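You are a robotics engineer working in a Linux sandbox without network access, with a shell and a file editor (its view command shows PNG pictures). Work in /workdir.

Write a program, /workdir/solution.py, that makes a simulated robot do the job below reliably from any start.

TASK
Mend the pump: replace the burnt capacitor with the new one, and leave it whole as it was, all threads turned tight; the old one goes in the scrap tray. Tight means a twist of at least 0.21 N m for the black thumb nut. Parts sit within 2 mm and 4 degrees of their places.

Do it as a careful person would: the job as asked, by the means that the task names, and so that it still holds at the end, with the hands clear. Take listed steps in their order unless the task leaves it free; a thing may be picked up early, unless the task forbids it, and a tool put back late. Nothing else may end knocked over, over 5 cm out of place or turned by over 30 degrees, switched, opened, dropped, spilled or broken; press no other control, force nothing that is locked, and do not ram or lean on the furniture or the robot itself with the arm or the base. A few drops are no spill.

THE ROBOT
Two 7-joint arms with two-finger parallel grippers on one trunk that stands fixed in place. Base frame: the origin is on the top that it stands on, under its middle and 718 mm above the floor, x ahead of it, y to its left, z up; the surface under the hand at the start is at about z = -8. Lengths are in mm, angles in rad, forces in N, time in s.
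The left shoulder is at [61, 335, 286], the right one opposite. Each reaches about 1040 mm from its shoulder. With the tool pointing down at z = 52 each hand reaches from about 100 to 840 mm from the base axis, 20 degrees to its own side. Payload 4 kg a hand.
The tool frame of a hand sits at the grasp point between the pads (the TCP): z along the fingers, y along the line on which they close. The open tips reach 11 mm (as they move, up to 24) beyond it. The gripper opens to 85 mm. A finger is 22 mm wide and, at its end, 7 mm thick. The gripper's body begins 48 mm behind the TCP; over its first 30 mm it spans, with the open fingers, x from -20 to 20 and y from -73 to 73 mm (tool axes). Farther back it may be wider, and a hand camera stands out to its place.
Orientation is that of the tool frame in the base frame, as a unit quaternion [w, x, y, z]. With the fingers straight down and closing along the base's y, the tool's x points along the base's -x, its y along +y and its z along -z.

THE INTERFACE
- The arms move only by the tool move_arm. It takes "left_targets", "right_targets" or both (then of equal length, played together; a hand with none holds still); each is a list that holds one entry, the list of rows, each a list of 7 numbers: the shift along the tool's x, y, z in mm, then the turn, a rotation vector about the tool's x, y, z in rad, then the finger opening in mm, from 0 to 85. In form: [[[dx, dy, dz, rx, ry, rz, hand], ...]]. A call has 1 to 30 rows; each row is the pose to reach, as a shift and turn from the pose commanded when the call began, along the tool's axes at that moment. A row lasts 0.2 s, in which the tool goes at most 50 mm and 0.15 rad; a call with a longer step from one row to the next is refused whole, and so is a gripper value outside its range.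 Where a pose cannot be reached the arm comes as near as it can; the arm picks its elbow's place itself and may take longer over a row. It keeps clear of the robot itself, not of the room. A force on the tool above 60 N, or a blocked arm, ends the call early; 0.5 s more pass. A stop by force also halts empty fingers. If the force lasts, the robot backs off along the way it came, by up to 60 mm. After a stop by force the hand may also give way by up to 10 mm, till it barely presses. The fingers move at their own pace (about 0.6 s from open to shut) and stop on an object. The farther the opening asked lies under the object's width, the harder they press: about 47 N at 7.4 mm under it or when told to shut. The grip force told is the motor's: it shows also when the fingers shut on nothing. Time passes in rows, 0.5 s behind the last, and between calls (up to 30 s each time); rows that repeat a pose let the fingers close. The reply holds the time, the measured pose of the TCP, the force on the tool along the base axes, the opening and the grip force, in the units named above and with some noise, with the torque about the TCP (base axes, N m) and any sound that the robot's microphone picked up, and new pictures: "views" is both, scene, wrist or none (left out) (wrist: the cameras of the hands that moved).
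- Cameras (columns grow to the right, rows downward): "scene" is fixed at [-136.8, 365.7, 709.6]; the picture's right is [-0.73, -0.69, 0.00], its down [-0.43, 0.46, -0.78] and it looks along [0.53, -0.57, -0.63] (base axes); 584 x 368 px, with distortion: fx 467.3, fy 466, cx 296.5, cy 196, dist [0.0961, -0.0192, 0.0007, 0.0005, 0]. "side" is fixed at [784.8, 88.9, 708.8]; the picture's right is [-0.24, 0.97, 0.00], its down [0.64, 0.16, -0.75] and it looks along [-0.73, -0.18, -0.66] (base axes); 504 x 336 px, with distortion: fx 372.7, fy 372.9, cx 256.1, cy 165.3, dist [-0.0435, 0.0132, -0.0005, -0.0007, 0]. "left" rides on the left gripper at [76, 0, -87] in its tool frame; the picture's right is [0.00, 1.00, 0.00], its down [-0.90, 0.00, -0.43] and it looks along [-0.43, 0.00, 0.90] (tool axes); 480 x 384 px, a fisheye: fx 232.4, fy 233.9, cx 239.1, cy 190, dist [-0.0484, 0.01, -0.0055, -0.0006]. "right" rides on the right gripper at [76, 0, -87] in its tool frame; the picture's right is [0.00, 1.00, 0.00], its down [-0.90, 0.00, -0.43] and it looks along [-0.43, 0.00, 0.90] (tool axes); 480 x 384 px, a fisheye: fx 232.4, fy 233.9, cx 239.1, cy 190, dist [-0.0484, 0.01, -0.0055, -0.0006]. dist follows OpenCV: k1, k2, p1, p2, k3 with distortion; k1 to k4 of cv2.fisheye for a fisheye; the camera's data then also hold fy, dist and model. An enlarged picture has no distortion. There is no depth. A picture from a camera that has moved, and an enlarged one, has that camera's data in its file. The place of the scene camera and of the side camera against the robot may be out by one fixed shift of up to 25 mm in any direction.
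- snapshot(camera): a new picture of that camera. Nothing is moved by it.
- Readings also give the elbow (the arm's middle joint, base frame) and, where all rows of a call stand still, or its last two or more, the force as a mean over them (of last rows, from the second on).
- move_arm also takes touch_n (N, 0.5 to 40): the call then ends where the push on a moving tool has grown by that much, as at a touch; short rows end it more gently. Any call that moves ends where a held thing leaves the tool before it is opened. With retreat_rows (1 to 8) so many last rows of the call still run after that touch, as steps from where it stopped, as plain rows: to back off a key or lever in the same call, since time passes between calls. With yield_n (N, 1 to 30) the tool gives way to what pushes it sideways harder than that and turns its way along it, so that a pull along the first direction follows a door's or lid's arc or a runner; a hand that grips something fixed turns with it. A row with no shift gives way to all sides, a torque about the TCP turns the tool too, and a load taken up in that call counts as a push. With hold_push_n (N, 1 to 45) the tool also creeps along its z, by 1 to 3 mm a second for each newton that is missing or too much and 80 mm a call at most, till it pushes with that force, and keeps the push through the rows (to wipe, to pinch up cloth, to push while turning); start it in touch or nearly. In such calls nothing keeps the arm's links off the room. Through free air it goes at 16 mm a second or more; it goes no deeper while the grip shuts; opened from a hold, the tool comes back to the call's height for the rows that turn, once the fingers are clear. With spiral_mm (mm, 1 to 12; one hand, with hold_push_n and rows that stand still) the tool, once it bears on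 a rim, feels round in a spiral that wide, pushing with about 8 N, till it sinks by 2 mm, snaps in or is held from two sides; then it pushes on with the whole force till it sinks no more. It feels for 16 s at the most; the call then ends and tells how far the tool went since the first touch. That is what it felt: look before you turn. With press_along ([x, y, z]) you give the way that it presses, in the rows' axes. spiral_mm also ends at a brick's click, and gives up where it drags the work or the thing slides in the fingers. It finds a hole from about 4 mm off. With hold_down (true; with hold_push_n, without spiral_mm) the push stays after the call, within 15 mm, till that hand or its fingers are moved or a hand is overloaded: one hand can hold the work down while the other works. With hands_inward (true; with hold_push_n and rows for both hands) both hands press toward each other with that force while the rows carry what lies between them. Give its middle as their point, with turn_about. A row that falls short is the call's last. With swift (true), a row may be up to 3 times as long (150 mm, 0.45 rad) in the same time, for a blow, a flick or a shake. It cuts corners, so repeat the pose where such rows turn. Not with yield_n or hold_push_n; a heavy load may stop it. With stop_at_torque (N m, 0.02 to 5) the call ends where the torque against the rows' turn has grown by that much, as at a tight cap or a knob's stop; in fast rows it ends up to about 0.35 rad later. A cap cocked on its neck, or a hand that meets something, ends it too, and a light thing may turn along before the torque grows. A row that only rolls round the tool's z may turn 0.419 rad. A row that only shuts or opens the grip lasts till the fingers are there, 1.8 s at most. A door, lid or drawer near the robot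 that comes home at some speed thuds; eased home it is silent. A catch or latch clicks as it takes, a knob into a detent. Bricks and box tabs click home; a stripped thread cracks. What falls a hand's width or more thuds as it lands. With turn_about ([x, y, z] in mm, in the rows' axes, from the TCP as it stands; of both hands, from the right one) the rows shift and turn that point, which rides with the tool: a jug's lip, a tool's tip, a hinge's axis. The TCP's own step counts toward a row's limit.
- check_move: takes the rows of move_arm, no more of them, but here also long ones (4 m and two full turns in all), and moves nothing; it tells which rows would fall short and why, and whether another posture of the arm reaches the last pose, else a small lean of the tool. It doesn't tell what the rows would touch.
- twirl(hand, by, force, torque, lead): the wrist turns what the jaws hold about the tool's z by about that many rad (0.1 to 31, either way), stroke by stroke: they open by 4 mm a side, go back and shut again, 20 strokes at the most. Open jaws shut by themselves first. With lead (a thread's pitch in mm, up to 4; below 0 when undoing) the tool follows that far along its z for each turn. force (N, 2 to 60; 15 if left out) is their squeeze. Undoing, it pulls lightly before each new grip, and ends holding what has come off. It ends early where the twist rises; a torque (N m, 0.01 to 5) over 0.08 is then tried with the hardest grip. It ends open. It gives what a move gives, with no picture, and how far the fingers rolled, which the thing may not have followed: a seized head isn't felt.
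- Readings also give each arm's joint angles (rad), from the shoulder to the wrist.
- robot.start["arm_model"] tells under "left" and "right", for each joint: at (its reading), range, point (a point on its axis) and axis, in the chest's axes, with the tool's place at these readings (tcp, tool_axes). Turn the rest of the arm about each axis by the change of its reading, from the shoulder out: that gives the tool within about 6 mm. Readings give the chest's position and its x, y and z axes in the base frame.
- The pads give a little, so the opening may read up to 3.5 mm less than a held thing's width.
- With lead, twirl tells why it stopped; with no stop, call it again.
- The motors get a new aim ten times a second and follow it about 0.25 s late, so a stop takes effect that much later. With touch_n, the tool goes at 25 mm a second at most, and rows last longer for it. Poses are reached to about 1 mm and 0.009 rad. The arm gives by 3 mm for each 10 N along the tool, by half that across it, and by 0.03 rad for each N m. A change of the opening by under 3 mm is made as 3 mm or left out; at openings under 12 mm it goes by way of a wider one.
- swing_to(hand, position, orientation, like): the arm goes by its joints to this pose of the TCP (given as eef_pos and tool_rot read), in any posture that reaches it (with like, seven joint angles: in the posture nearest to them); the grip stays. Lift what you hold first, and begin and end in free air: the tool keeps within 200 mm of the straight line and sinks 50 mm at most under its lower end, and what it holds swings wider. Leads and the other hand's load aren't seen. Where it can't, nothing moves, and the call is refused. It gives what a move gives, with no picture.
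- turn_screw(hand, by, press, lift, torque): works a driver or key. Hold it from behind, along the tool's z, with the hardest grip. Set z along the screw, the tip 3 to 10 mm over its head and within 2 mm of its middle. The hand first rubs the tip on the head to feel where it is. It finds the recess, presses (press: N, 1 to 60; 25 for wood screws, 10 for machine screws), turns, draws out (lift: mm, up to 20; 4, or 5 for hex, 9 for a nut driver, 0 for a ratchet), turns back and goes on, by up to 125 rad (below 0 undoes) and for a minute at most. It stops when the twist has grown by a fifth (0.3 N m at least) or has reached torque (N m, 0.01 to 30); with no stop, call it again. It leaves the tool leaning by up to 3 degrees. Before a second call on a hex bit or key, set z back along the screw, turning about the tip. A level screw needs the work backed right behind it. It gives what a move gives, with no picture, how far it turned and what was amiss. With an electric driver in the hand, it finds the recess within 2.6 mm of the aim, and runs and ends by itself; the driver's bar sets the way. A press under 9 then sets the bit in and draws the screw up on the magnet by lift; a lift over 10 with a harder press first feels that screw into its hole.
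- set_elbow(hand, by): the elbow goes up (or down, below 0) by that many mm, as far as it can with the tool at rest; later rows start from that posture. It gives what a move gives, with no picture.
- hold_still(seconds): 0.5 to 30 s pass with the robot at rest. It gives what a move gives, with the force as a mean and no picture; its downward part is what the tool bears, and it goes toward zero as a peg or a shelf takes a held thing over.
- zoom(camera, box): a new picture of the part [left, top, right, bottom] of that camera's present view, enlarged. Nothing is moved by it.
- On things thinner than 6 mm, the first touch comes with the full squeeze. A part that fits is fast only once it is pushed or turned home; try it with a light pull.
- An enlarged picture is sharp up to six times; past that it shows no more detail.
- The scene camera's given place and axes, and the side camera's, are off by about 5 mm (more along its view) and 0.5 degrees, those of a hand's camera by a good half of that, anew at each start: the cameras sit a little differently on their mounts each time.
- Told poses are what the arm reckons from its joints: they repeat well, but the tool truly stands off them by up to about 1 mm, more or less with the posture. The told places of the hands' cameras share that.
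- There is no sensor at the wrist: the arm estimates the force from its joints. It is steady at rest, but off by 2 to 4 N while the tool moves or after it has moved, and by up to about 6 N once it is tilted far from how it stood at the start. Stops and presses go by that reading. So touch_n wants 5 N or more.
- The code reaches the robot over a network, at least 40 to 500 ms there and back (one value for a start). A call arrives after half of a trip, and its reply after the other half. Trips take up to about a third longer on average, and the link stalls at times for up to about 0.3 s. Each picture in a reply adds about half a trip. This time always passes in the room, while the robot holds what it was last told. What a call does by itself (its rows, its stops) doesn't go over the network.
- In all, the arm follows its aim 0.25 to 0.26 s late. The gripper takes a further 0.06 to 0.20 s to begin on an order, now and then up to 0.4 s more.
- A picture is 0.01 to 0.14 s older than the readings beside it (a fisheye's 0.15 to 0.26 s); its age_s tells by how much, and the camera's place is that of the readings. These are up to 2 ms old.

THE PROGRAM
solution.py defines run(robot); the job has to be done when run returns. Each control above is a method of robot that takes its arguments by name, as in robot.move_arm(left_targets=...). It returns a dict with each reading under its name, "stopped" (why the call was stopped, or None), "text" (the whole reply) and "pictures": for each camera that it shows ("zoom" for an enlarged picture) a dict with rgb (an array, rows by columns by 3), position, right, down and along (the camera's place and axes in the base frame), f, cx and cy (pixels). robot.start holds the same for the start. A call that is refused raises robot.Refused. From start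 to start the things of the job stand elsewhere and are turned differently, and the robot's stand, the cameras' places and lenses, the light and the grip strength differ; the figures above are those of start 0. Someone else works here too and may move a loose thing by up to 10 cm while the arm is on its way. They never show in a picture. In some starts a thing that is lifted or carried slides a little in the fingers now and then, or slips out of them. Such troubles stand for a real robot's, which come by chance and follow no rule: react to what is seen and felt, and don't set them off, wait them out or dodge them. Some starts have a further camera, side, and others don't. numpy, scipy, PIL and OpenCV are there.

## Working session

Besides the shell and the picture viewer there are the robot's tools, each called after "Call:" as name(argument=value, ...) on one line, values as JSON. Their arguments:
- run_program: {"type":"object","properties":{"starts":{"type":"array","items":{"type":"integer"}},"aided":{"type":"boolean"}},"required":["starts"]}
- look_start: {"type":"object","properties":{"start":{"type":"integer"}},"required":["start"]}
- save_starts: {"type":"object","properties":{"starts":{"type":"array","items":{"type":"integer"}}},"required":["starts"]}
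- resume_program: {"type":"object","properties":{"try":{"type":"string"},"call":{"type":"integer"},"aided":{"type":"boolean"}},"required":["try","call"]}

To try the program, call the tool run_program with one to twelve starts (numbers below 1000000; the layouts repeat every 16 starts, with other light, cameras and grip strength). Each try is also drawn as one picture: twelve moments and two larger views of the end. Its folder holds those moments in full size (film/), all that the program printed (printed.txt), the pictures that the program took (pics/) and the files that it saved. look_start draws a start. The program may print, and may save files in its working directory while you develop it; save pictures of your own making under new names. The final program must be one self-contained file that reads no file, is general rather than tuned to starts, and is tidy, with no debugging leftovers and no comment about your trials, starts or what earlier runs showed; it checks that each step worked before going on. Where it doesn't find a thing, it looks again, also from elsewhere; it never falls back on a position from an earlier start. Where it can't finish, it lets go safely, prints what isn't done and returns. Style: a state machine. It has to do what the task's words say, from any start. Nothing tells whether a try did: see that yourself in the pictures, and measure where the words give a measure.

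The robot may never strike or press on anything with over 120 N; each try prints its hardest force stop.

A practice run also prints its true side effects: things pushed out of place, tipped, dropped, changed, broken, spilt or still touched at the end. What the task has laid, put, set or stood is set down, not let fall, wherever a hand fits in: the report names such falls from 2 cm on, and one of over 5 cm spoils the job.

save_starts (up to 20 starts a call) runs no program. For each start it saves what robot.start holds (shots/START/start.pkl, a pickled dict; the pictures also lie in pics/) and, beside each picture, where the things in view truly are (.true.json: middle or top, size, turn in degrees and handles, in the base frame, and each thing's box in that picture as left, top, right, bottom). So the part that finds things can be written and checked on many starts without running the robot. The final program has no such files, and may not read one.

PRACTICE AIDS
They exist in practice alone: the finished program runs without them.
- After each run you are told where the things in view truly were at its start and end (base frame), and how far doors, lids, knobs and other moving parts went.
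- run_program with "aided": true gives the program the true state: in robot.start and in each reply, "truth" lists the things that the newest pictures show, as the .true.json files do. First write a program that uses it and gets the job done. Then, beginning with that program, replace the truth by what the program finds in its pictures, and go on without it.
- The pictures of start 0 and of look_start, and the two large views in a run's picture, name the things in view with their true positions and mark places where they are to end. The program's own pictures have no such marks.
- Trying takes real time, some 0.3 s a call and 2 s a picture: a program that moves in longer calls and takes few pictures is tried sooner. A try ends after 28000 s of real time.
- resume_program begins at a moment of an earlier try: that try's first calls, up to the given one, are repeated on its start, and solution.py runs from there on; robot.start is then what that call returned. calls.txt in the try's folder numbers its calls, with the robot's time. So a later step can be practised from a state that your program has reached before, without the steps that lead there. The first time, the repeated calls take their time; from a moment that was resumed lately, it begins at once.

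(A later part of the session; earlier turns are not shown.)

```bash
cd /workdir && cat src/10_geom.py src/20_arm.py
```

```text
import collections
import contextlib
import copy
import functools
import itertools
import math

import cv2
import numpy as np
from scipy import ndimage
from scipy.optimize import least_squares
from scipy.sparse.csgraph import dijkstra
from scipy.spatial.transform import Rotation
from scipy.stats import qmc

HANDS = ("left", "right")
X, Y, Z = np.eye(3)


class Trouble(Exception):
    """A step did not work out; the state machine decides what comes next."""


class Barred(Trouble):
    """An arm cannot get where it is needed."""


class Missing(Trouble):
    def __init__(self, name):
        super().__init__(f"the {name} is not where it was")
        self.name = name


# ---------------------------------------------------------------- geometry

def unit(v):
    v = np.asarray(v, float)
    return v / (np.linalg.norm(v, axis=-1, keepdims=True) + 1e-12)


def turn(vector):
    return Rotation.from_rotvec(vector).as_matrix()


def turn_vector(matrix):
    return Rotation.from_matrix(matrix).as_rotvec()


def quaternion(T):
    return np.roll(Rotation.from_matrix(T[:3, :3]).as_quat(), 1).tolist()


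def wrap(angle, period=2 * math.pi):
    return (angle + period / 2) % period - period / 2


def heading(angle):
    return np.array([math.cos(angle), math.sin(angle), 0.0])


def bearing(v):
    return math.atan2(v[1], v[0])


def pose(position=(0, 0, 0), axes=np.eye(3)):
    T = np.eye(4)
    T[:3, :3], T[:3, 3] = axes, position
    return T


def shift(x=0.0, y=0.0, z=0.0):
    return pose((x, y, z))


def spin(vector):
    return pose(axes=turn(vector))


def frame(position, z, x):
    """The pose with this z axis whose x axis is as near to x as can be."""
    z = unit(z)
    y = unit(np.cross(z, x))
    return pose(position, np.column_stack([np.cross(y, z), y, z]))


def upright(position, yaw):
    return frame(position, Z, heading(yaw))


def downward(position, yaw):
    """A tool pose with the fingers down and the camera on the side that yaw names."""
    return frame(position, -Z, heading(yaw))


def inverse(T):
    return pose(-T[:3, :3].T @ T[:3, 3], T[:3, :3].T)


def apply(T, points):
    return np.asarray(points, float) @ T[:3, :3].T + T[:3, 3]


def nudged(T, step):
    """T moved by a shift and a rotation vector along its own axes."""
    return T @ pose(step[:3], turn(step[3:6]))


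def gap(A, B):
    """The distance and the angle between two poses."""
    return np.linalg.norm(A[:3, 3] - B[:3, 3]), np.linalg.norm(turn_vector(A[:3, :3].T @ B[:3, :3]))


def line(A, B, step=40.0, angle=0.13):
    """The poses after A on the straight way to B."""
    D = inverse(A) @ B
    whole = np.r_[D[:3, 3], turn_vector(D[:3, :3])]
    n = max(1, math.ceil(np.linalg.norm(whole[:3]) / step), math.ceil(np.linalg.norm(whole[3:]) / angle))
    return [nudged(A, whole * i / n) for i in range(1, n + 1)]


def ring(radius, z=0.0, n=40):
    return np.array([radius * heading(a) + z * Z for a in np.arange(n) * 2 * math.pi / n])


def oblong(middle, length, width):
    return middle + np.array([(-1, -1, 0), (1, -1, 0), (1, 1, 0), (-1, 1, 0)]) * (length / 2, width / 2, 0)


class Solid:
    """A box (three half sizes) or a cylinder along z (radius, half length)."""

    def __init__(self, T, *half):
        self.to_own, self.half = inverse(T), np.array(half, float)

    def distance(self, points):
        p = np.abs(apply(self.to_own, points))
        if len(self.half) == 2:
            p = np.stack([np.hypot(p[..., 0], p[..., 1]), p[..., 2]], -1)
        p = p - self.half
        return np.linalg.norm(np.maximum(p, 0), axis=-1) + np.minimum(p.max(-1), 0)


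def rod(a, b, radius):
    a, b = np.array(a, float), np.array(b, float)
    return Solid(frame((a + b) / 2, b - a, [0.6, 0.7, 0.1]), radius, np.linalg.norm(b - a) / 2)


# ---------------------------------------------------------------- the robot's own shape

MAST = [rod((0, 0, -20), (0, 0, 85), 48), Solid(shift(-15, 0, 92), 88, 34, 16),
        rod((0, 0, 90), (-270, 0, 1100), 22)]


def finger_reach(opening):
    """How far the finger tips stand out beyond the TCP."""
    return 24.0 - 13.0 * (opening / 85.0) ** 2.4


def hand_balls(opening):
    """The hand as balls (x, y, z, radius) in the tool frame."""
    y, tip = opening / 2, finger_reach(opening)
    balls = []
    for side in (-1, 1):
        balls += [(x, side * (y + 3.5), tip - z, 4.5) for x in (-7, 0, 7) for z in (4.5, 12, 20)]
        balls += [(x, side * (y + 7), tip - 31, 8) for x in (-5, 5)]
        balls += [(x, side * (y + 15), tip - 46, 13) for x in (-5, 5)]
        balls += [(0, side * (31 + 0.55 * y), -58, 19), (0, side * 44, -78, 20), (0, side * 20, -68, 21)]
        balls += [(62, side * 26, -158, 24)]
    balls += [(0, 0, z, 44) for z in (-112, -150)] + [(0, 0, z, 47) for z in (-195, -240, -300)]
    balls += [(84, 0, -102, 25), (60, 0, -158, 27), (-56, 0, -100, 24)]
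    return np.array(balls, float)


class Chain:
    """Forward and inverse kinematics of one arm, for many postures at a time."""

    def __init__(self, model, chest):
        self.at, self.range = np.array(model["at"]), np.array(model["range"])
        self.point, self.axis = apply(chest, model["point"]), unit(model["axis"]) @ chest[:3, :3].T
        tool = np.array(model["tool_axes"])
        self.tool = chest @ frame(model["tcp"], tool[2], tool[0])
        self.sense = np.sign(self.axis[6] @ self.tool[:3, 2])
        self.cross = np.cross(np.eye(3), self.axis[:, None, :])
        self.shoulder = np.r_[self.point[0, :2], self.point[1, 2]]

    def forward(self, q):
        """The tool poses, and each joint's point and axis."""
        d = (np.atleast_2d(q) - self.at)[..., None, None]
        steps = np.eye(3) + np.sin(d) * self.cross + (1 - np.cos(d)) * (self.cross @ self.cross)
        T = np.tile(np.eye(4), (len(d), 1, 1))
        points, axes = np.zeros((2, len(d), 7, 3))
        for i in range(7):
            points[:, i] = T[:, :3, :3] @ self.point[i] + T[:, :3, 3]
            axes[:, i] = T[:, :3, :3] @ self.axis[i]
            T[:, :3, :3] = T[:, :3, :3] @ steps[:, i]
            T[:, :3, 3] = points[:, i] - T[:, :3, :3] @ self.point[i]
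        return T @ self.tool, points, axes

    def solve(self, targets, seed=None):
        """Elbow-up postures for the tool poses, and the room (rad) left to the nearest joint's end."""
        targets = np.array(targets).reshape(-1, 4, 4)
        q = self.first_guess(targets) if seed is None else np.zeros((len(targets), 7)) + seed
        free = [0, 1, 3, 4, 5, 6]
        for _ in range(14):
            T, points, axes = self.forward(q)
            miss = np.c_[(targets[:, :3, 3] - T[:, :3, 3]) / 300,
                         turn_vector(targets[:, :3, :3] @ T[:, :3, :3].transpose(0, 2, 1))]
            J = np.concatenate([np.cross(axes, T[:, None, :3, 3] - points) / 300, axes], -1)[:, free]
            dq = np.linalg.solve(J @ J.transpose(0, 2, 1) + 1e-4 * np.eye(6), J @ miss[..., None])[..., 0]
            q[:, free] += dq / np.maximum(1, np.abs(dq).max(1, keepdims=True) / 0.6)
            if np.abs(miss).max() < 1e-4:
                break
        if seed is None:
            q = wrap(q)
        room = np.minimum(q - self.range[:, 0], self.range[:, 1] - q)
        room[:, 3] = np.minimum(room[:, 3] * 2, q[:, 3] - 0.25)
        room[:, 5] = np.minimum(room[:, 5], q[:, 5] - 0.1)
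        return q, np.where(np.abs(miss).max(1) < 2e-3, room.min(1), -1.0)

    def first_guess(self, targets):
        links = np.linalg.norm([self.point[3] - self.point[1], self.point[5] - self.point[3]], axis=1)
        wrist = targets[:, :3, 3] - np.linalg.norm(self.tool[:3, 3] - self.point[5]) * targets[:, :3, 2] - self.shoulder
        reach = np.linalg.norm(wrist, axis=1)
        q = np.zeros((len(targets), 7))
        q[:, 0] = np.arctan2(wrist[:, 1], wrist[:, 0]) * self.axis[0, 2]
        q[:, 3] = np.arccos(np.clip((reach ** 2 - links @ links) / (2 * links.prod()), -0.95, 0.99))
        q[:, 1] = np.arccos(wrist[:, 2] / reach) - np.arctan2(links[1] * np.sin(q[:, 3]),
                                                              links[0] + links[1] * np.cos(q[:, 3]))
        for joint, moved, wanted in ((4, 5, None), (5, 6, targets[:, :3, 2]), (6, None, targets[:, :3, 0])):
            T, points, axes = self.forward(q)
            about = axes[:, joint]
            if joint == 4:
                now, wanted = axes[:, 5], np.cross(T[:, :3, 2], targets[:, :3, 2])
            else:
                now = T[:, :3, 2 if joint == 5 else 0]
            q[:, joint] = np.arctan2((np.cross(now, wanted) * about).sum(1), (now * wanted).sum(1))
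        return q

    def balls(self, q, opening, load=()):
        """The hand, what it holds and the arm as balls in the base frame, and how many belong to the hand."""
        T, p, _ = self.forward(q)
        own = np.vstack([hand_balls(opening), np.reshape(load, (-1, 4))])
        hand = own[:, :3] @ T[:, :3, :3].transpose(0, 2, 1) + T[:, None, :3, 3]
        links = [(5, 3, t, 47) for t in np.linspace(0, 1, 6)] + [(3, 1, t, 50) for t in np.linspace(0, 1, 8)]
        arm = np.stack([p[:, a] + (p[:, b] - p[:, a]) * t for a, b, t, _ in links], 1)
        column = np.tile(self.shoulder - np.outer(np.arange(1, 6) * 55.0, Z), (len(T), 1, 1))
        return (np.concatenate([hand, arm, column], 1),
                np.r_[own[:, 3], [link[3] for link in links], [52] * 5], len(own))
```

```bash
cd /workdir && cat src/30_motion.py
```

```text
# ---------------------------------------------------------------- moving

class Rig:
    """The robot with its latest readings, its two arms and what is known to stand in their way."""

    def __init__(self, robot):
        self.robot, self.readings = robot, dict(robot.start)
        self.table = 0.0
        self.solids, self.heard = {}, []
        self.whim, self.dice = 0.0, np.random.default_rng(0)      # after a failure, choices vary
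        chest = pose(robot.start["chest position"], np.array(robot.start["chest axes"]).T)
        self.arms = [Arm(self, name, Chain(robot.start["arm_model"][name], chest)) for name in HANDS]
        self.arms[0].other, self.arms[1].other = self.arms[1], self.arms[0]

    def call(self, control, **arguments):
        try:
            reply = getattr(self.robot, control)(**arguments)
        except self.robot.Refused as refusal:
            raise Trouble(f"{control} was refused: {refusal}") from None
        self.readings.update(reply)
        self.heard += [text for text in reply["text"].splitlines() if text.startswith("heard")]
        return reply

    def has_heard(self, sound):
        return any(sound in text for text in self.heard)

    def distance(self, points, ignore=()):
        """From each point to the nearest thing on the table."""
        return np.min([np.full(np.shape(points)[:-1], 1e3)]
                      + [solid.distance(points) for name, solids in self.solids.items() if name not in ignore
                         for solid in solids], axis=0)


class Arm:
    def __init__(self, rig, name, chain):
        self.rig, self.name, self.chain, self.other = rig, name, chain, None
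        self.side = 1 if name == "left" else -1
        self.opening = min(85.0, self.width)
        self.holds, self.grasp, self.held_width, self.load = None, None, 0.0, ()
        self.aim, self.berth = self.pose, np.array([380, 560 * self.side, 420])
        self.resting = chain.solve(downward(self.berth, 0))[0][0]
        self.eye = Eye(self, rig.readings["pictures"][name])

    def reading(self, what):
        return np.array(self.rig.readings[f"{self.name}_{what}"], float)

    @property
    def pose(self):
        return pose(self.reading("eef_pos"), Rotation.from_quat(np.roll(self.reading("tool_rot"), -1)).as_matrix())

    @property
    def joints(self):
        return self.reading("joint angles")

    @property
    def width(self):
        return float(self.reading("grip_width"))

    @property
    def squeezes(self):
        return self.reading("finger_force") > 5 and self.width > 8

    @property
    def posture(self):
        """The elbow-up posture for the present pose."""
        q, room = self.chain.solve(self.pose)
        q[0, 6] = self.joints[6] + wrap(q[0, 6] - self.joints[6])
        return q[0] if room[0] > -1 else self.joints

    @contextlib.contextmanager
    def supposed_at(self, T, opening):
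        """For planning ahead: meanwhile the arm counts as standing there."""
        readings = self.rig.readings
        self.rig.readings = {**readings, f"{self.name}_joint angles": self.chain.solve(T)[0][0],
                             f"{self.name}_eef_pos": T[:3, 3], f"{self.name}_tool_rot": quaternion(T),
                             f"{self.name}_grip_width": opening}
        try:
            yield
        finally:
            self.rig.readings = readings

    def balls(self, resting=False):
        centres, radii, _ = self.chain.balls(self.resting if resting else self.joints, self.width, self.load)
        return centres[0], radii

    def gaps(self, q, opening, ignore=(), other=True):
        """For each posture, the least distance to the table and its things, and that to the rest of the robot.

        The robot's own parts count a little nearer than they are. With other=False the other arm is taken
        to be at rest."""
        centres, radii, n = self.chain.balls(q, opening, self.load)
        hand, links, link_radii = centres[:, :n], centres[:, :n + 14], radii[:n + 14]
        sway, margins = np.r_[np.zeros(n), np.linspace(0, 60, 6)], np.r_[np.full(n, 5), np.full(14, 12)]
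        above = hand[..., 2] - radii[:n] - self.rig.table
        things = [self.rig.distance(centres[:, :n + 6], ignore) - radii[:n + 6] - sway,
                  np.where((above > -1) & (radii[:n] < 16), 1e3, above) if "table" in ignore else above]
        robot = [ball_gaps(links, link_radii, *self.other.balls(not other)) - 10,
                 ball_gaps(hand, radii[:n], centres[:, n + 9:], radii[n + 9:]) - 12]
        robot += [solid.distance(links) - link_radii - margins for solid in MAST]
        return np.hstack(things).min(1), np.hstack(robot).min(1)

    def clearance(self, *arguments):
        return np.minimum(*self.gaps(*arguments))

    def rate(self, poses, opening, ignore=(), back=60.0, other=False):
        """How good each tool pose is, by the joints' room and the clearance there and that far back; -inf if unfit."""
        poses = np.reshape(poses, (-1, 4, 4))
        q, room = self.chain.solve(poses)
        rating, fit = np.full(len(poses), -np.inf), np.flatnonzero(room > 0.03)
        if len(fit):
            q_back, room_back = self.chain.solve(poses[fit] @ shift(z=-back), q[fit])
            room = np.minimum(room[fit], room_back)
            free = np.minimum(*(self.clearance(p, opening, ignore, other) for p in (q[fit], q_back)))
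            rating[fit] = np.where((room > 0.03) & (free > 0), 0, -np.inf) + 10 * np.log(np.clip(room / 0.5, 0.01, 1))
            rating[fit] += 8 * np.log(np.clip((free + 2) / 27, 0.01, 1)) - 0.5 * np.abs(q[fit, 6] - self.joints[6])
            rating[fit] -= 6 * np.clip(np.abs(q[fit, 0]) - 1.2, 0, None)
        return rating

    def ranked(self, poses, opening, costs=0.0, ignore=(), back=60.0, other=False):
        """The fit ones of the tool poses, the best first."""
        rating = self.rate(poses, opening, ignore, back, other) - costs
        rating += self.rig.whim * self.rig.dice.random(len(rating))
        if not np.any(rating > -np.inf):
            raise Barred(f"the {self.name} hand finds no room there")
        return np.reshape(poses, (-1, 4, 4))[[i for i in np.argsort(-rating) if rating[i] > -np.inf]]

    def act(self, control, **arguments):
        """One of the robot's own manoeuvres."""
        reply = self.rig.call(control, hand=self.name, **arguments)
        self.aim = self.pose
        if control == "twirl":
            self.opening = min(85.0, self.width)
        return reply

    def play(self, poses, opening=None, **options):
        """Runs through the poses, and tells why the robot stopped, if it did."""
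        if opening is not None:
            self.opening = float(np.clip(opening, 0, 85))
        for first in range(0, len(poses), 30):
            part = poses[first:first + 30]
            moves = [inverse(self.aim) @ T for T in part]
            rows = [[*map(float, D[:3, 3]), *map(float, turn_vector(D[:3, :3])), self.opening] for D in moves]
            reply = self.rig.call("move_arm", **{f"{self.name}_targets": [rows]}, **options)
            stop = reply["stopped"] or ("out of reach" if "out of reach" in reply["text"] else None)
            adrift = gap(self.pose, part[-1])[0] > 3 + np.linalg.norm(self.reading("wrist_force"))
            self.aim = self.pose if stop or adrift or "hold_push_n" in options else part[-1]
            if self.holds and self.width < self.held_width - 3:
                raise Trouble(f"the {self.holds} slipped out of the {self.name} hand")
            if stop:
                return stop
        return None

    def go(self, T, opening=None, step=40.0, within=None):
        """Straight to the pose; with within (mm), corrected until it reads that near."""
        stop = self.play(line(self.aim, T, step), opening)
        for _ in range(2 if within else 0):
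            distance, angle = gap(self.pose, T)
            if stop or distance + 30 * angle < within + 0.1:
                break
            stop = self.play([self.aim @ inverse(self.pose) @ T] * 2)
        if stop:
            raise Trouble(f"the {self.name} arm stopped short: {stop}")

    def advance(self, distance, step=40.0):
        self.go(self.aim @ shift(z=distance), step=step)

    def rise(self, distance, step=40.0):
        self.go(shift(z=distance) @ self.aim, step=step)

    def grip(self, opening):
        self.play([self.aim], opening)

    def feel(self, T, step=1.2, force=7.0):
        """Slowly toward the pose; tells whether the tool met something on the way."""
        stop = self.play(line(self.aim, T @ inverse(self.pose) @ self.aim, step), touch_n=force)
        if stop and "as was asked" not in stop:
            raise Trouble(f"the {self.name} arm stopped short: {stop}")
        return bool(stop)

    def meets(self, T, force=10.0):
        """Feels its way to the pose more briskly. The force reading jumps at times, so a touch has to come twice."""
        return self.feel(T, 5, force) and self.feel(T, 5, force)

    def tug(self):
        """Tells by a light pull whether the load sits fast."""
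        before, height = self.aim, self.pose[2, 3]
        self.go(shift(z=4.5) @ before, step=1.0)
        fast = self.pose[2, 3] < height + 3
        self.go(before, step=2)
        return fast

    def peck(self, T, start, end):
        """Feels down from one height over the tool pose to the other, and tells where the tool then stands."""
        self.go(shift(z=start) @ T, step=15, within=0.4)
        self.feel(shift(z=end) @ T, 1.0, 12)
        return self.pose[:3, 3]

    def seat(self, T, rim, sunk, doubt):
        """Pecks round the tool pose T, at which the load is home, until the load sinks to that height over it.

        Where it misses, it stands at the height of the rim; doubt is how far off T may be to the side."""
        grid = np.mgrid[-4:4.1:0.25, -4:4.1:0.25].transpose(1, 2, 0)
        chance, height = np.exp(-(grid ** 2).sum(-1) / (2 * doubt ** 2)), rim
        for _ in range(10):
            spot = shift(*grid.reshape(-1, 2)[ndimage.gaussian_filter(chance, 2.4).argmax()]) @ T
            *miss, height = self.peck(spot, height + 3, sunk - 10) - T[:3, 3]
            if height < sunk:
                return
            chance *= 1 - 0.8 * np.exp(-(np.linalg.norm(grid - miss, axis=-1) / 0.9) ** 4)
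            self.rise(height + 5 - self.aim[2, 3] + T[2, 3])
            if height > rim + 5:
                break
        raise Trouble(f"the {self.holds} does not go in")

    def press(self, height, force, sound):
        """Pushes straight down with up to that force, until the sound comes or the tool is at that height.

        The arm gives to the side as well, so the aim is put right as the force grows."""
        start = self.pose
        for _ in range(16):
            missing, sunk = force - self.reading("wrist_force")[2], start[2, 3] - self.pose[2, 3]
            if missing < 2 or self.pose[2, 3] < height or self.rig.has_heard(sound):
                break
            deeper = shift(z=-sunk - min(5.0, 0.45 * missing)) @ start
            if self.play(line(self.aim, deeper @ inverse(self.pose) @ self.aim, 1.5)):
                break
        self.go(self.pose, step=5)

    def lift_elbow(self, ignore=()):
        """Left to itself, the elbow swings out and down as the hand moves and rolls."""
        wanted, T = self.posture, self.aim
        if np.abs(self.joints - wanted).max() < 0.6 or abs(wanted[6]) > 3.0:
            return
        things, robot = self.gaps(np.linspace(self.joints, wanted, 12), self.width, ignore)
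        if things.min() > min(15, things[0] - 3) and robot.min() > min(0, robot[0] - 10):
            with contextlib.suppress(Trouble):
                self.act("swing_to", position=T[:3, 3].tolist(), orientation=quaternion(T), like=wanted.tolist())
                self.aim = T

    def waypoints(self, here, goal):
        """The two postures, those above and behind them, and some high over the middle of the table."""
        ends = self.chain.forward([here, goal])[0]
        near = [shift(z=max(25, height + self.rig.table - T[2, 3])) @ T for height in (150, 220, 300, 380) for T in ends]
        q, room = self.chain.solve([*near, *ends @ shift(z=-90)], np.tile([here, goal], (5, 1)))
        hubs = self.chain.solve([downward((x, y * self.side, 420), 0) for x in (190, 330, 450) for y in (-150, 100, 400)])[0]
        hubs[:, 6] = (here[6] + goal[6]) / 2
        stops = np.vstack([q[room > -0.5], hubs])
        return np.vstack([here, goal, stops[np.all((stops > self.chain.range[:, 0]) & (stops < self.chain.range[:, 1]), 1)]])

    def route(self, goal, opening, ignore=()):
        """Postures from here to the goal posture that keep clear of everything, or None."""
        stops = self.waypoints(self.posture, goal)
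        ends, end_gaps = self.chain.forward(stops[:2])[0], self.clearance(stops[:2], opening, ignore)

        @functools.cache
        def leg(a, b):
            path = np.linspace(stops[a], stops[b], 2 + int(np.abs(stops[b] - stops[a]).max() / 0.02))[1:]
            places = self.chain.forward(path)[0][:, :3, 3]
            wanted = np.minimum(20, np.min([g - 3 + 0.12 * np.linalg.norm(places - T[:3, 3], axis=1)
                                            for g, T in zip(end_gaps, ends)], axis=0))
            return path if np.all(self.clearance(path, opening, ignore) >= wanted) else None

        lengths = np.linalg.norm(stops[:, None] - stops, axis=-1) + 0.05
        while True:
            following, order = dijkstra(lengths, indices=1, return_predecessors=True)[1], [0]
            if following[0] < 0:
                return None
            while order[-1] != 1:
                order.append(following[order[-1]])
            blocked = next((pair for pair in zip(order, order[1:]) if leg(*pair) is None), None)
            if blocked is None:
                return np.vstack([leg(*pair) for pair in zip(order, order[1:])])
            lengths[blocked] = lengths[blocked[::-1]] = np.inf

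    def way(self, goals, opening, ignore=()):
        """The first of the goal poses that has a free way, and the postures along it."""
        goals, barred = np.reshape(goals, (-1, 4, 4)), []
        for T, goal, room in zip(goals, *self.chain.solve(goals)):
            novel = len(barred) < 12 and all(np.abs(goal - q)[:6].max() > 0.1 * len(barred) for q in barred)
            if room > 0 and novel and self.gaps(goal, opening)[1] > -8:
                path = self.route(goal, opening, ignore)
                if path is not None:
                    return T, path
                barred.append(goal)
        raise Barred(f"the {self.name} arm has no free way")

    def travel(self, goals, opening=None, within=None, ignore=()):
        """Round the obstacles, with the elbow up, to the first of the goal poses that has a free way; gives it."""
        T, path = self.way(goals, max(self.width, opening or 0), ignore)
        poses, along = [self.aim], list(self.chain.forward(path)[0][:-1]) + [T]
        for now, ahead in zip(along, along[1:]):
            distance, angle = gap(poses[-1], ahead)
            if distance > 44 or angle > 0.135:
                poses.append(now)
        self.lift_elbow(ignore)
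        for leg in np.array_split(poses[1:] + [T], 1 + len(poses) // 14):
            stop = self.play(leg, opening)
            if stop:
                raise Trouble(f"the {self.name} arm stopped on its way: {stop}")
            self.lift_elbow(ignore)
        if within:
            self.go(T, within=within)
        return T


def ball_gaps(centres, radii, others, other_radii):
    """For each ball of each posture, the gap to the nearest of the other balls."""
    square = ((centres ** 2).sum(-1)[..., None] + (others ** 2).sum(-1)[..., None, :]
              - 2 * centres @ np.swapaxes(others, -1, -2))
    return (np.sqrt(np.maximum(square, 0)) - other_radii).min(-1) - radii
```

```bash
cd /workdir && cat src/40_eye.py src/45_parts.py src/50_see.py
```

```text
# ---------------------------------------------------------------- cameras

class View:
    """A picture of a hand camera. Its pose is the told one, put right by the eye's calibration."""

    def __init__(self, picture, eye):
        self.rgb, self.eye, self.tool = picture["rgb"], eye, eye.arm.pose
        self.told = frame(picture["position"], picture["along"], picture["right"])
        self.focal = np.array([picture["f"], picture.get("fy", picture["f"])])
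        self.centre = np.array([picture["cx"], picture["cy"]])
        self.bend = picture["dist"] if picture.get("model") == "fisheye" else None

    @property
    def pose(self):
        return nudged(self.told, self.eye.correction)

    def within(self, T):
        """The same view, with its place given in the frame T."""
        view = copy.copy(self)
        view.told = inverse(T) @ self.told
        return view

    def project(self, points, camera=None):
        p = apply(inverse(self.pose if camera is None else camera), points)
        if self.bend is None:
            return self.centre + self.focal * p[..., :2] / np.maximum(p[..., 2:], 1e-3)
        off = np.hypot(p[..., :1], p[..., 1:2]) + 1e-9
        angle = np.minimum(np.arctan2(off, p[..., 2:]), 1.4)
        return self.centre + self.focal * p[..., :2] / off * angle * np.polyval([*self.bend[::-1], 1], angle ** 2)

    def rays(self, pixels):
        p = (np.asarray(pixels, float) - self.centre) / self.focal
        if self.bend is not None:
            bent = angle = np.linalg.norm(p, axis=-1, keepdims=True) + 1e-9
            for _ in range(6):
                angle = bent / np.polyval([*self.bend[::-1], 1], angle ** 2)
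            p = p / bent * np.tan(angle)
        return unit(np.concatenate([p, np.ones_like(p[..., :1])], -1)) @ self.pose[:3, :3].T

    def at_height(self, pixels, z):
        rays, origin = self.rays(pixels), self.pose[:3, 3]
        return origin + rays * (z - origin[2]) / rays[..., 2:]


class Eye:
    def __init__(self, arm, picture):
        self.arm, self.correction = arm, np.zeros(6)
        self.first = View(picture, self)
        self.mount = inverse(arm.pose) @ self.first.told

    def look(self):
        return View(self.arm.rig.call("snapshot", camera=self.arm.name)["pictures"][self.arm.name], self)

    def zoom(self, point, radius):
        """An enlarged picture of the ball of that radius round the point."""
        camera = nudged(self.arm.pose @ self.mount, self.correction)
        middle = self.first.project(point, camera)
        half = np.clip(self.first.focal[0] * radius / np.linalg.norm(point - camera[:3, 3]), 25, 130)
        size = np.array(self.first.rgb.shape[1::-1])
        middle = np.clip(middle, half, size - half)
        box = [int(round(v)) for v in (*(middle - half), *(middle + half))]
        return View(self.arm.rig.call("zoom", camera=self.arm.name, box=box)["pictures"]["zoom"], self)



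# ---------------------------------------------------------------- the parts, in mm at size 1

# The frames of the pump, the cover and the nut coincide when all is assembled: the origin lies where the stud
# leaves the cover, and x points at the pump's brass end. A capacitor's origin lies between its blades, x goes
# from one blade to the other and z points at its top.
PUMP_HEIGHT, STUD_HEIGHT = 183.0, 9.0
COVER_LENGTH, COVER_WIDTH, COVER_HEIGHT, COVER_MIDDLE = 94.6, 56.2, 63.0, -23.6
NUT_HEIGHT, NUT_WIDTH, NUT_BORE = 16.6, 28.5, 6.2
NUT_TEETH = 14.8, 13.3, 10.9                         # outer and inner radius, height
CAN_LENGTH, CAN_RADIUS = 48.3, 14.8
BLADE_LENGTH, BLADE_WIDTH, BLADE_GAP = 10.3, 5.8, 11.8
SOCKET, BOARD = np.array([-42.1, 0.0, -57.8]), np.array([-24.0, 0.0, -57.8])
BOARD_LENGTH, BOARD_WIDTH = 87.5, 49.2
LEAFLET_WIDTH, LEAFLET_LEAN = 402.0, math.radians(30)
SIGN = np.array([(-43.5, 11.77, 0), (-30.9, -11.23, 0), (-56.1, -11.23, 0)])

# Boxes (middle, three half sizes) and cylinders (one end, the other end, radius) that contain each thing.
CAN_SHAPE = [((0, 0, 0), (0, 0, CAN_LENGTH), CAN_RADIUS), ((0, 0, -BLADE_LENGTH), (0, 0, 0), 6)]
SHAPES = {
    "pump": [((-122, 0, -115), (78, 0, -115), 49), ((78, 0, -115), (101, 0, -115), 17),
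             ((62, 0, -115), (62, 0, -55), 17), ((-2, 0, -179), (75, 54, 4)), ((-10, 0, -165), (50, 30, 18)),
             ((COVER_MIDDLE, 0, -67), (48, 28, 10))],
    "stud": [((0, 0, -57), (0, 0, STUD_HEIGHT), 3)],
    "cover": [((COVER_MIDDLE, 0, -COVER_HEIGHT / 2), (COVER_LENGTH / 2, COVER_WIDTH / 2, COVER_HEIGHT / 2))],
    "nut": [((0, 0, 0), (0, 0, NUT_HEIGHT), 15)],
    "old": CAN_SHAPE,
    "new": CAN_SHAPE,
    "tray": [((0, 0, 13), (50, 50, 13))],
    "block": [((0, 0, 4), (35, 35, 4)), ((0, 0, 0), (0, 0, 21), 16)],
    "leaflet": [((0, 80, 150), (222, 80, 158))],
}


def solids_of(name, T, size):
    return [rod(*apply(T, np.multiply(part[:2], size)), part[2] * size) if len(part) == 3
            else Solid(T @ pose(np.multiply(part[0], size)), *np.multiply(part[1], size)) for part in SHAPES[name]]


def balls_of(name, T, size):
    """Balls (x, y, z, radius) that fill the thing."""
    grid = (np.mgrid[-72:25:12, -18:19:12, -55:50:8].reshape(3, -1).T if name == "cover"
            else np.outer(np.arange(-9, 48, 4), Z)) * size
    depth = -np.min([solid.distance(grid) for solid in solids_of(name, np.eye(4), size)], axis=0)
    keep = (depth > 4) & (depth < 16)
    return np.c_[apply(T, grid[keep]), depth[keep]]


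def can_points(size):
    """The capacitor's body, from the rim of its foot to the rim of its top."""
    return size * np.vstack([ring(CAN_RADIUS - 0.8), ring(CAN_RADIUS, 1.0), ring(CAN_RADIUS, CAN_LENGTH - 1.8),
                             ring(CAN_RADIUS - 1.35, CAN_LENGTH)])


def reversed_can(T, size):
    return T @ shift(z=CAN_LENGTH * size) @ spin(math.pi * X)


def blade_points(size):
    return [size * np.vstack([oblong(x * X + z * Z, 0.9, BLADE_WIDTH) for z in (0, -BLADE_LENGTH)])
            for x in (-BLADE_GAP / 2, BLADE_GAP / 2)]


def cover_faces(size):
    """The cover's top with its rounded corners, the sign on it and the hole for the stud."""
    top = oblong(COVER_MIDDLE * X, COVER_LENGTH - 6, COVER_WIDTH - 6)[:, None] + ring(3, n=16)
    return [size * top.reshape(-1, 3), size * SIGN, size * ring(4.1)]


def slot_points(size):
    """The brass rims of the two slots in the board."""
    return [size * oblong(SOCKET + x * X, 4.5, 9.6) for x in (-BLADE_GAP / 2, BLADE_GAP / 2)]


# ---------------------------------------------------------------- reading pictures

def sample(image, pixels):
    """The picture's values at the pixels, NaN outside it."""
    places = np.reshape(np.float32(pixels), (-1, *np.shape(pixels)[-2:]))
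    return cv2.remap(image, places, None, cv2.INTER_LINEAR, borderValue=np.nan).reshape(np.shape(pixels)[:-1])


def shades(view, blur=1.0):
    return np.moveaxis(cv2.GaussianBlur(view.rgb.astype(np.float32), (0, 0), blur), -1, 0)


def lightness(view, blur=1.0):
    return np.log(shades(view, blur).mean(0) + 8)


def darkness(view):
    return -lightness(view)


def whiteness(view):
    return np.log(shades(view, 0.8).min(0) + 40)


def yellowness(view):
    r, g, b = shades(view)
    return 2 * (np.minimum(r, g) - b) / (np.maximum(r, g) + 20)


def redness(view):
    r, g, b = shades(view, 0.8)
    return 2.5 * (r - g) / (r + g + b + 30)


def brownness(view):
    r, g, b = shades(view, 0.8)
    return 4 * np.minimum(r - b, 2 * (g - b)) / (r + g + b + 30)


def outlines(mask, least):
    """The outer outlines of the mask's patches that cover at least so many pixels."""
    found = cv2.findContours(mask.astype(np.uint8), cv2.RETR_LIST, cv2.CHAIN_APPROX_SIMPLE)[0]
    return [outline for outline in found if -cv2.contourArea(outline, oriented=True) >= least]


def steps(image, starts, normals, reach, signed=True):
    """Along each normal, the offset and size of the picture's steepest fall (or rise) within reach (pixels)."""
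    offsets = np.arange(-reach - 1.0, reach + 1.1, 0.5)
    profile = sample(image, starts[:, None] + offsets[:, None] * normals[:, None])
    fall = np.nan_to_num(profile[:, :-2] - profile[:, 2:])
    fall = fall if signed else np.abs(fall)
    best = fall[:, 1:-1].argmax(1) + 1
    before, peak, after = (fall[np.arange(len(fall)), best + k] for k in (-1, 0, 1))
    fine = np.clip(0.5 * (after - before) / np.maximum(2 * peak - before - after, 1e-6), -1, 1)
    return offsets[best + 1] + 0.5 * fine, peak


def warning_signs(view):
    """The corners (pixels) of each yellow warning triangle."""
    yellow, (red, _, blue) = yellowness(view), shades(view)
    signs = []
    for outline in (outline for level in (0.66, 0.44, 0.9, 0.28) for outline in outlines(yellow > level, 300)):
        hull = cv2.convexHull(outline)
        corners = cv2.approxPolyDP(hull, 0.06 * cv2.arcLength(hull, True), True)[:, 0].astype(float)
        if len(corners) != 3 or any(np.linalg.norm((sign - corners).mean(0)) < 8 for sign in signs):
            continue
        area = np.linalg.det(corners[1:] - corners[0]) / 2
        if not 0.8 < cv2.contourArea(outline) / abs(area) < 1.35:
            continue
        corners = corners[::int(np.sign(area))]
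        for reach in (5, 2):
            sides = []
            for a, b in zip(corners, np.roll(corners, -1, 0)):
                along = a + np.linspace(0.12, 0.88, 30)[:, None] * (b - a)
                normal = np.tile(unit(b - a)[::-1] * [1, -1], (30, 1))
                edge = along + steps(-blue / np.maximum(red, 1), along, normal, reach)[0][:, None] * normal
                dx, dy, x, y = cv2.fitLine(edge.astype(np.float32), cv2.DIST_HUBER, 0.4, 0.01, 0.001).ravel()
                sides.append([dy, -dx, y * dx - x * dy])
            corners = np.cross(np.roll(sides, 1, 0), sides)
            corners = corners[:, :2] / corners[:, 2:]
        signs.append(corners)
    return signs


def silhouette(view, T, points, count=90):
    """Points of a convex body that lie evenly along its outline in the picture, and the outward normals there."""
    pixels = view.project(apply(T, points))
    hull = cv2.convexHull(pixels.astype(np.float32), returnPoints=False).ravel()
    ahead = np.roll(hull, -1)
    edges = pixels[ahead] - pixels[hull]
    lengths = np.linalg.norm(edges, axis=1) + 1e-9
    ends = np.cumsum(lengths)
    marks = (np.arange(count) + 0.5) / count * ends[-1]
    k = np.searchsorted(ends, marks)
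    rest = ((ends[k] - marks) / lengths[k])[:, None]
    return points[hull[k]] * rest + points[ahead[k]] * (1 - rest), unit(edges[k])[:, ::-1] * [1, -1]


def edge_scores(slopes, pixels, normals, signed=True):
    """How plainly (up to 1) the picture has edges with these normals at these pixels, as a mean over the last axis."""
    dx, dy = (np.nan_to_num(sample(slope, pixels)) for slope in slopes)
    across, along = -dx * normals[:, 0] - dy * normals[:, 1], dy * normals[:, 0] - dx * normals[:, 1]
    plain = (np.maximum(across, 0) if signed else np.abs(across)) - 0.5 * np.abs(along)
    return (np.maximum(plain, 0) / (np.abs(plain) + 0.03)).mean(-1)


def convex_edges(view, T, parts, counts):
    return map(np.vstack, zip(*(silhouette(view, T, part, count) for part, count in zip(parts, counts))))


def board_edges(view, T, size, slots=True):
    parts = [size * oblong(BOARD, BOARD_LENGTH, BOARD_WIDTH), *slot_points(size) * slots]
    points, normals = convex_edges(view, T, parts, (90, 90, 90))
    return points, np.r_[normals[:90], -normals[90:]]


def can_edges(view, T, size):
    body, height = can_points(size), apply(inverse(T), view.pose[:3, 3])[2]
    ends = [body[:40]] * int(height < -5) + [body[-40:]] * int(height > CAN_LENGTH * size + 5)
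    return convex_edges(view, T, [body, *ends], (90, 40))


def cover_edges(view, T, size):
    return convex_edges(view, T, cover_faces(size), (120, 45, 25))


def nut_edges(view, T, size):
    """The bore, the toothed top, and the near side of the teeth's lower end."""
    corners = size * np.stack([ring(NUT_TEETH[0], NUT_HEIGHT, 24)[::2], ring(NUT_TEETH[1], NUT_HEIGHT, 24)[1::2]], 1).reshape(-1, 3)
    sides = np.repeat(np.roll(corners, -1, 0) - corners, 3, 0)
    top = np.repeat(corners, 3, 0) + sides * np.tile([0.22, 0.5, 0.78], 24)[:, None]
    near = (np.cross(sides, Z) * unit(apply(inverse(T), view.pose[:3, 3]) - top)).sum(1) > 0.5
    points, sides = np.r_[top, top[near] - NUT_TEETH[2] * size * Z], np.r_[sides, sides[near]]
    normals = unit(view.project(apply(T, points + 0.1 * sides)) - view.project(apply(T, points)))[:, ::-1] * [1, -1]
    return map(np.vstack, zip((points, normals), silhouette(view, T, size * ring(NUT_BORE / 2, NUT_HEIGHT), 30)))


# For each thing: its edges in a view (points, and normals in the picture), the quality in which they show, and
# whether the normals always point to the darker side.
EDGES = {
    "socket": (board_edges, whiteness, True),
    "board": (functools.partial(board_edges, slots=False), whiteness, True),
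    "cover": (cover_edges, whiteness, False),
    "nut": (nut_edges, lambda view: 1.5 * lightness(view, 1.3), False),
    "new": (can_edges, whiteness, False),
    "old": (can_edges, lightness, False),
}


class EdgeFit:
    """Moves a thing from the pose T until its edges lie on those in the views.

    spread says how far it may be off along and about the axes of the pivot, or else its own."""

    def __init__(self, name, views, T, size, spread, pivot=None):
        self.edges, quality, self.signed = EDGES[name]
        self.views, self.size, self.spread = views, size, np.array(spread, float)
        self.pivot = T if pivot is None else pivot
        self.offset = inverse(self.pivot) @ T
        self.cameras, self.images = [view.pose for view in views], [quality(view) for view in views]
        self.slopes = [np.gradient(cv2.GaussianBlur(image, (0, 0), 1.2))[::-1] for image in self.images]
        self.scales = [view.focal[0] / np.linalg.norm((T - view.pose)[:3, 3]) for view in views]

    def pose(self, x):
        return nudged(self.pivot, x[:6] * self.spread) @ self.offset

    def pixels(self, x, k, points):
        """Each view but the first may also be out of place by a millimetre or two."""
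        play = 1.5 * x[3 + 3 * k:6 + 3 * k] * bool(k)
        return self.views[k].project(apply(self.pose(x), points) + play, self.cameras[k])

    def matches(self, x, k, reach, slack):
        """The edge points in view k, their normals, where they belong and how surely."""
        points, normals = self.edges(self.views[k], self.pose(x), self.size)
        pixels = self.pixels(x, k, points)
        if reach:
            offsets, falls = steps(self.images[k], pixels, normals, reach, self.signed)
            return points, normals, pixels + offsets[:, None] * normals, np.clip(falls / 0.05, 0, 1)
        slack *= self.scales[k]
        shifts = np.mgrid[-slack:slack:2, -slack:slack:2].reshape(2, -1).T
        scores = edge_scores(self.slopes[k], pixels + shifts[:, None], normals, self.signed)
        return points, normals, pixels + shifts[scores.argmax()], np.ones(len(points))

    def settle(self, start, slack):
        x = np.r_[start, np.zeros(3 * len(self.views) - 3)]
        for reach in (None, 8, 5, 3, 2, 2):
            points, *rest = zip(*(self.matches(x, k, reach, slack) for k in range(len(self.views))))
            normals, wanted, weights = map(np.concatenate, rest)

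            def misses(x):
                return ((np.vstack([self.pixels(x, *each) for each in enumerate(points)]) - wanted) * normals).sum(1)

            J = (np.array([misses(x + d) for d in np.eye(len(x)) * 1e-4]) - misses(x)).T * 1e4
            for _ in range(4):
                miss = misses(x)
                w = 0.1 * weights / (1 + (miss / (0.3 * reach)) ** 2) if reach else 0.1 * weights
                x = x - np.linalg.solve(J.T @ (J * w[:, None]) + np.eye(len(x)), J.T @ (w * miss) + x * bool(reach))
        return float(np.mean(np.exp(-misses(x) ** 2) * weights)), tuple(x[:6])

    def best(self, slack):
        """The pose, which may look slack mm off at first, and how much of the edges was found (0 to 1)."""
        found, x = self.settle(np.zeros(6), slack)
        starts = qmc.Halton(6, scramble=False)
        for count, width in ((30, 1.7), (12, 0.8), (8, 0.3)):
            found, x = max((found, x), *(self.settle(x + width * (2 * start - 1), slack) for start in starts.random(count)))
        return self.pose(np.array(x)), found


def sign_near(view, T, size):
    """The corners, in the order of SIGN, of the warning sign that looks most like that of a cover at T, or None."""
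    expected = view.project(apply(T, SIGN * size))
    signs = [np.roll(corners, k, 0) for corners in warning_signs(view) for k in range(3)]
    return min(signs, key=lambda corners: np.linalg.norm(corners - expected), default=None)


def fit_sign(view, corners, T, size, spread):
    """The cover's pose near T that puts its warning sign on these corners, and the miss in pixels."""
    def misses(x):
        return np.r_[(view.project(apply(nudged(T, x * spread), SIGN * size)) - corners).ravel(), 0.4 * x]

    step = least_squares(misses, np.zeros(6)).x
    return nudged(T, step * spread), np.linalg.norm(misses(step))


def level_cover(view, height, size, doubt):
    """The pose of a cover in view that stands upright with its top near this height, or None."""
    slopes = np.gradient(lightness(view, 2.5))[::-1]
    top = size * oblong(COVER_MIDDLE * X, COVER_LENGTH, COVER_WIDTH)
    best, cover = 0.2, None
    for corners in (np.roll(corners, k, 0) for corners in warning_signs(view) for k in range(3)):
        places = view.at_height(corners, height)
        T = upright(places.mean(0), bearing(places[1] - places[2])) @ pose(-SIGN.mean(0) * size)
        T, miss = fit_sign(view, corners, T, size, np.array([30, 30, doubt, 0.004, 0.004, 0.5]))
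        points, normals = silhouette(view, T, top)
        score = edge_scores(slopes, view.project(apply(T, points)), normals, signed=False)
        if miss < 3 and score > best:
            best, cover = score, T
    return cover


def calibrate(eye, sights, cover, size):
    """Finds the camera's true mount, the cover's pose and its size from (view, sign corners) pairs.

    The arm's own errors shift a whole picture, so the sign's shape counts for more than its place."""
    scales = np.array([3, 3, 3, 0.005, 0.005, 0.005])

    def misses(x):
        eye.correction = x[5:] * scales
        sign = apply(upright(x[:3], x[3]), SIGN * x[4])
        off = np.array([view.project(sign) - corners for view, corners in sights])
        common = off.mean(1, keepdims=True)
        return np.r_[(off - common).ravel() / 0.3, common.ravel() / 1.5, x[5:], (x[4] - size) / 0.02]

    x = least_squares(misses, np.r_[cover[:3, 3], bearing(cover[:3, 0]), size, np.zeros(6)], loss="soft_l1").x
    return upright(x[:3], x[3]), x[4], np.median(np.abs(misses(x)))


def fit_blades(views, T, size):
    """The capacitor's pose, rolled so that its blades lie on edges, and how plain those are (0 to 1).

    The blades mirror their surroundings, so an edge counts whichever side of it is the brighter."""
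    rolls, shifts = np.radians(np.arange(-90, 90)), np.mgrid[-3:3.1:0.75, -3:3.1:0.75].reshape(2, -1).T
    scores = np.zeros(len(rolls))
    for view in views:
        body = EdgeFit("new", [view], T, size, [2, 2, 2, 0.01, 0.01, 1e-4]).best(3)[0]
        slopes = np.gradient(lightness(view, 1.0))[::-1]
        for i, roll in enumerate(rolls):
            rolled = body @ spin(roll * Z)
            points, normals = convex_edges(view, rolled, blade_points(size), (40, 40))
            scores[i] += edge_scores(slopes, view.project(apply(rolled, points)) + shifts[:, None], normals, False).max()
    scores = ndimage.gaussian_filter1d(scores / len(views), 1.0, mode="wrap")
    return T @ spin(rolls[scores.argmax()] * Z), scores.max()
```

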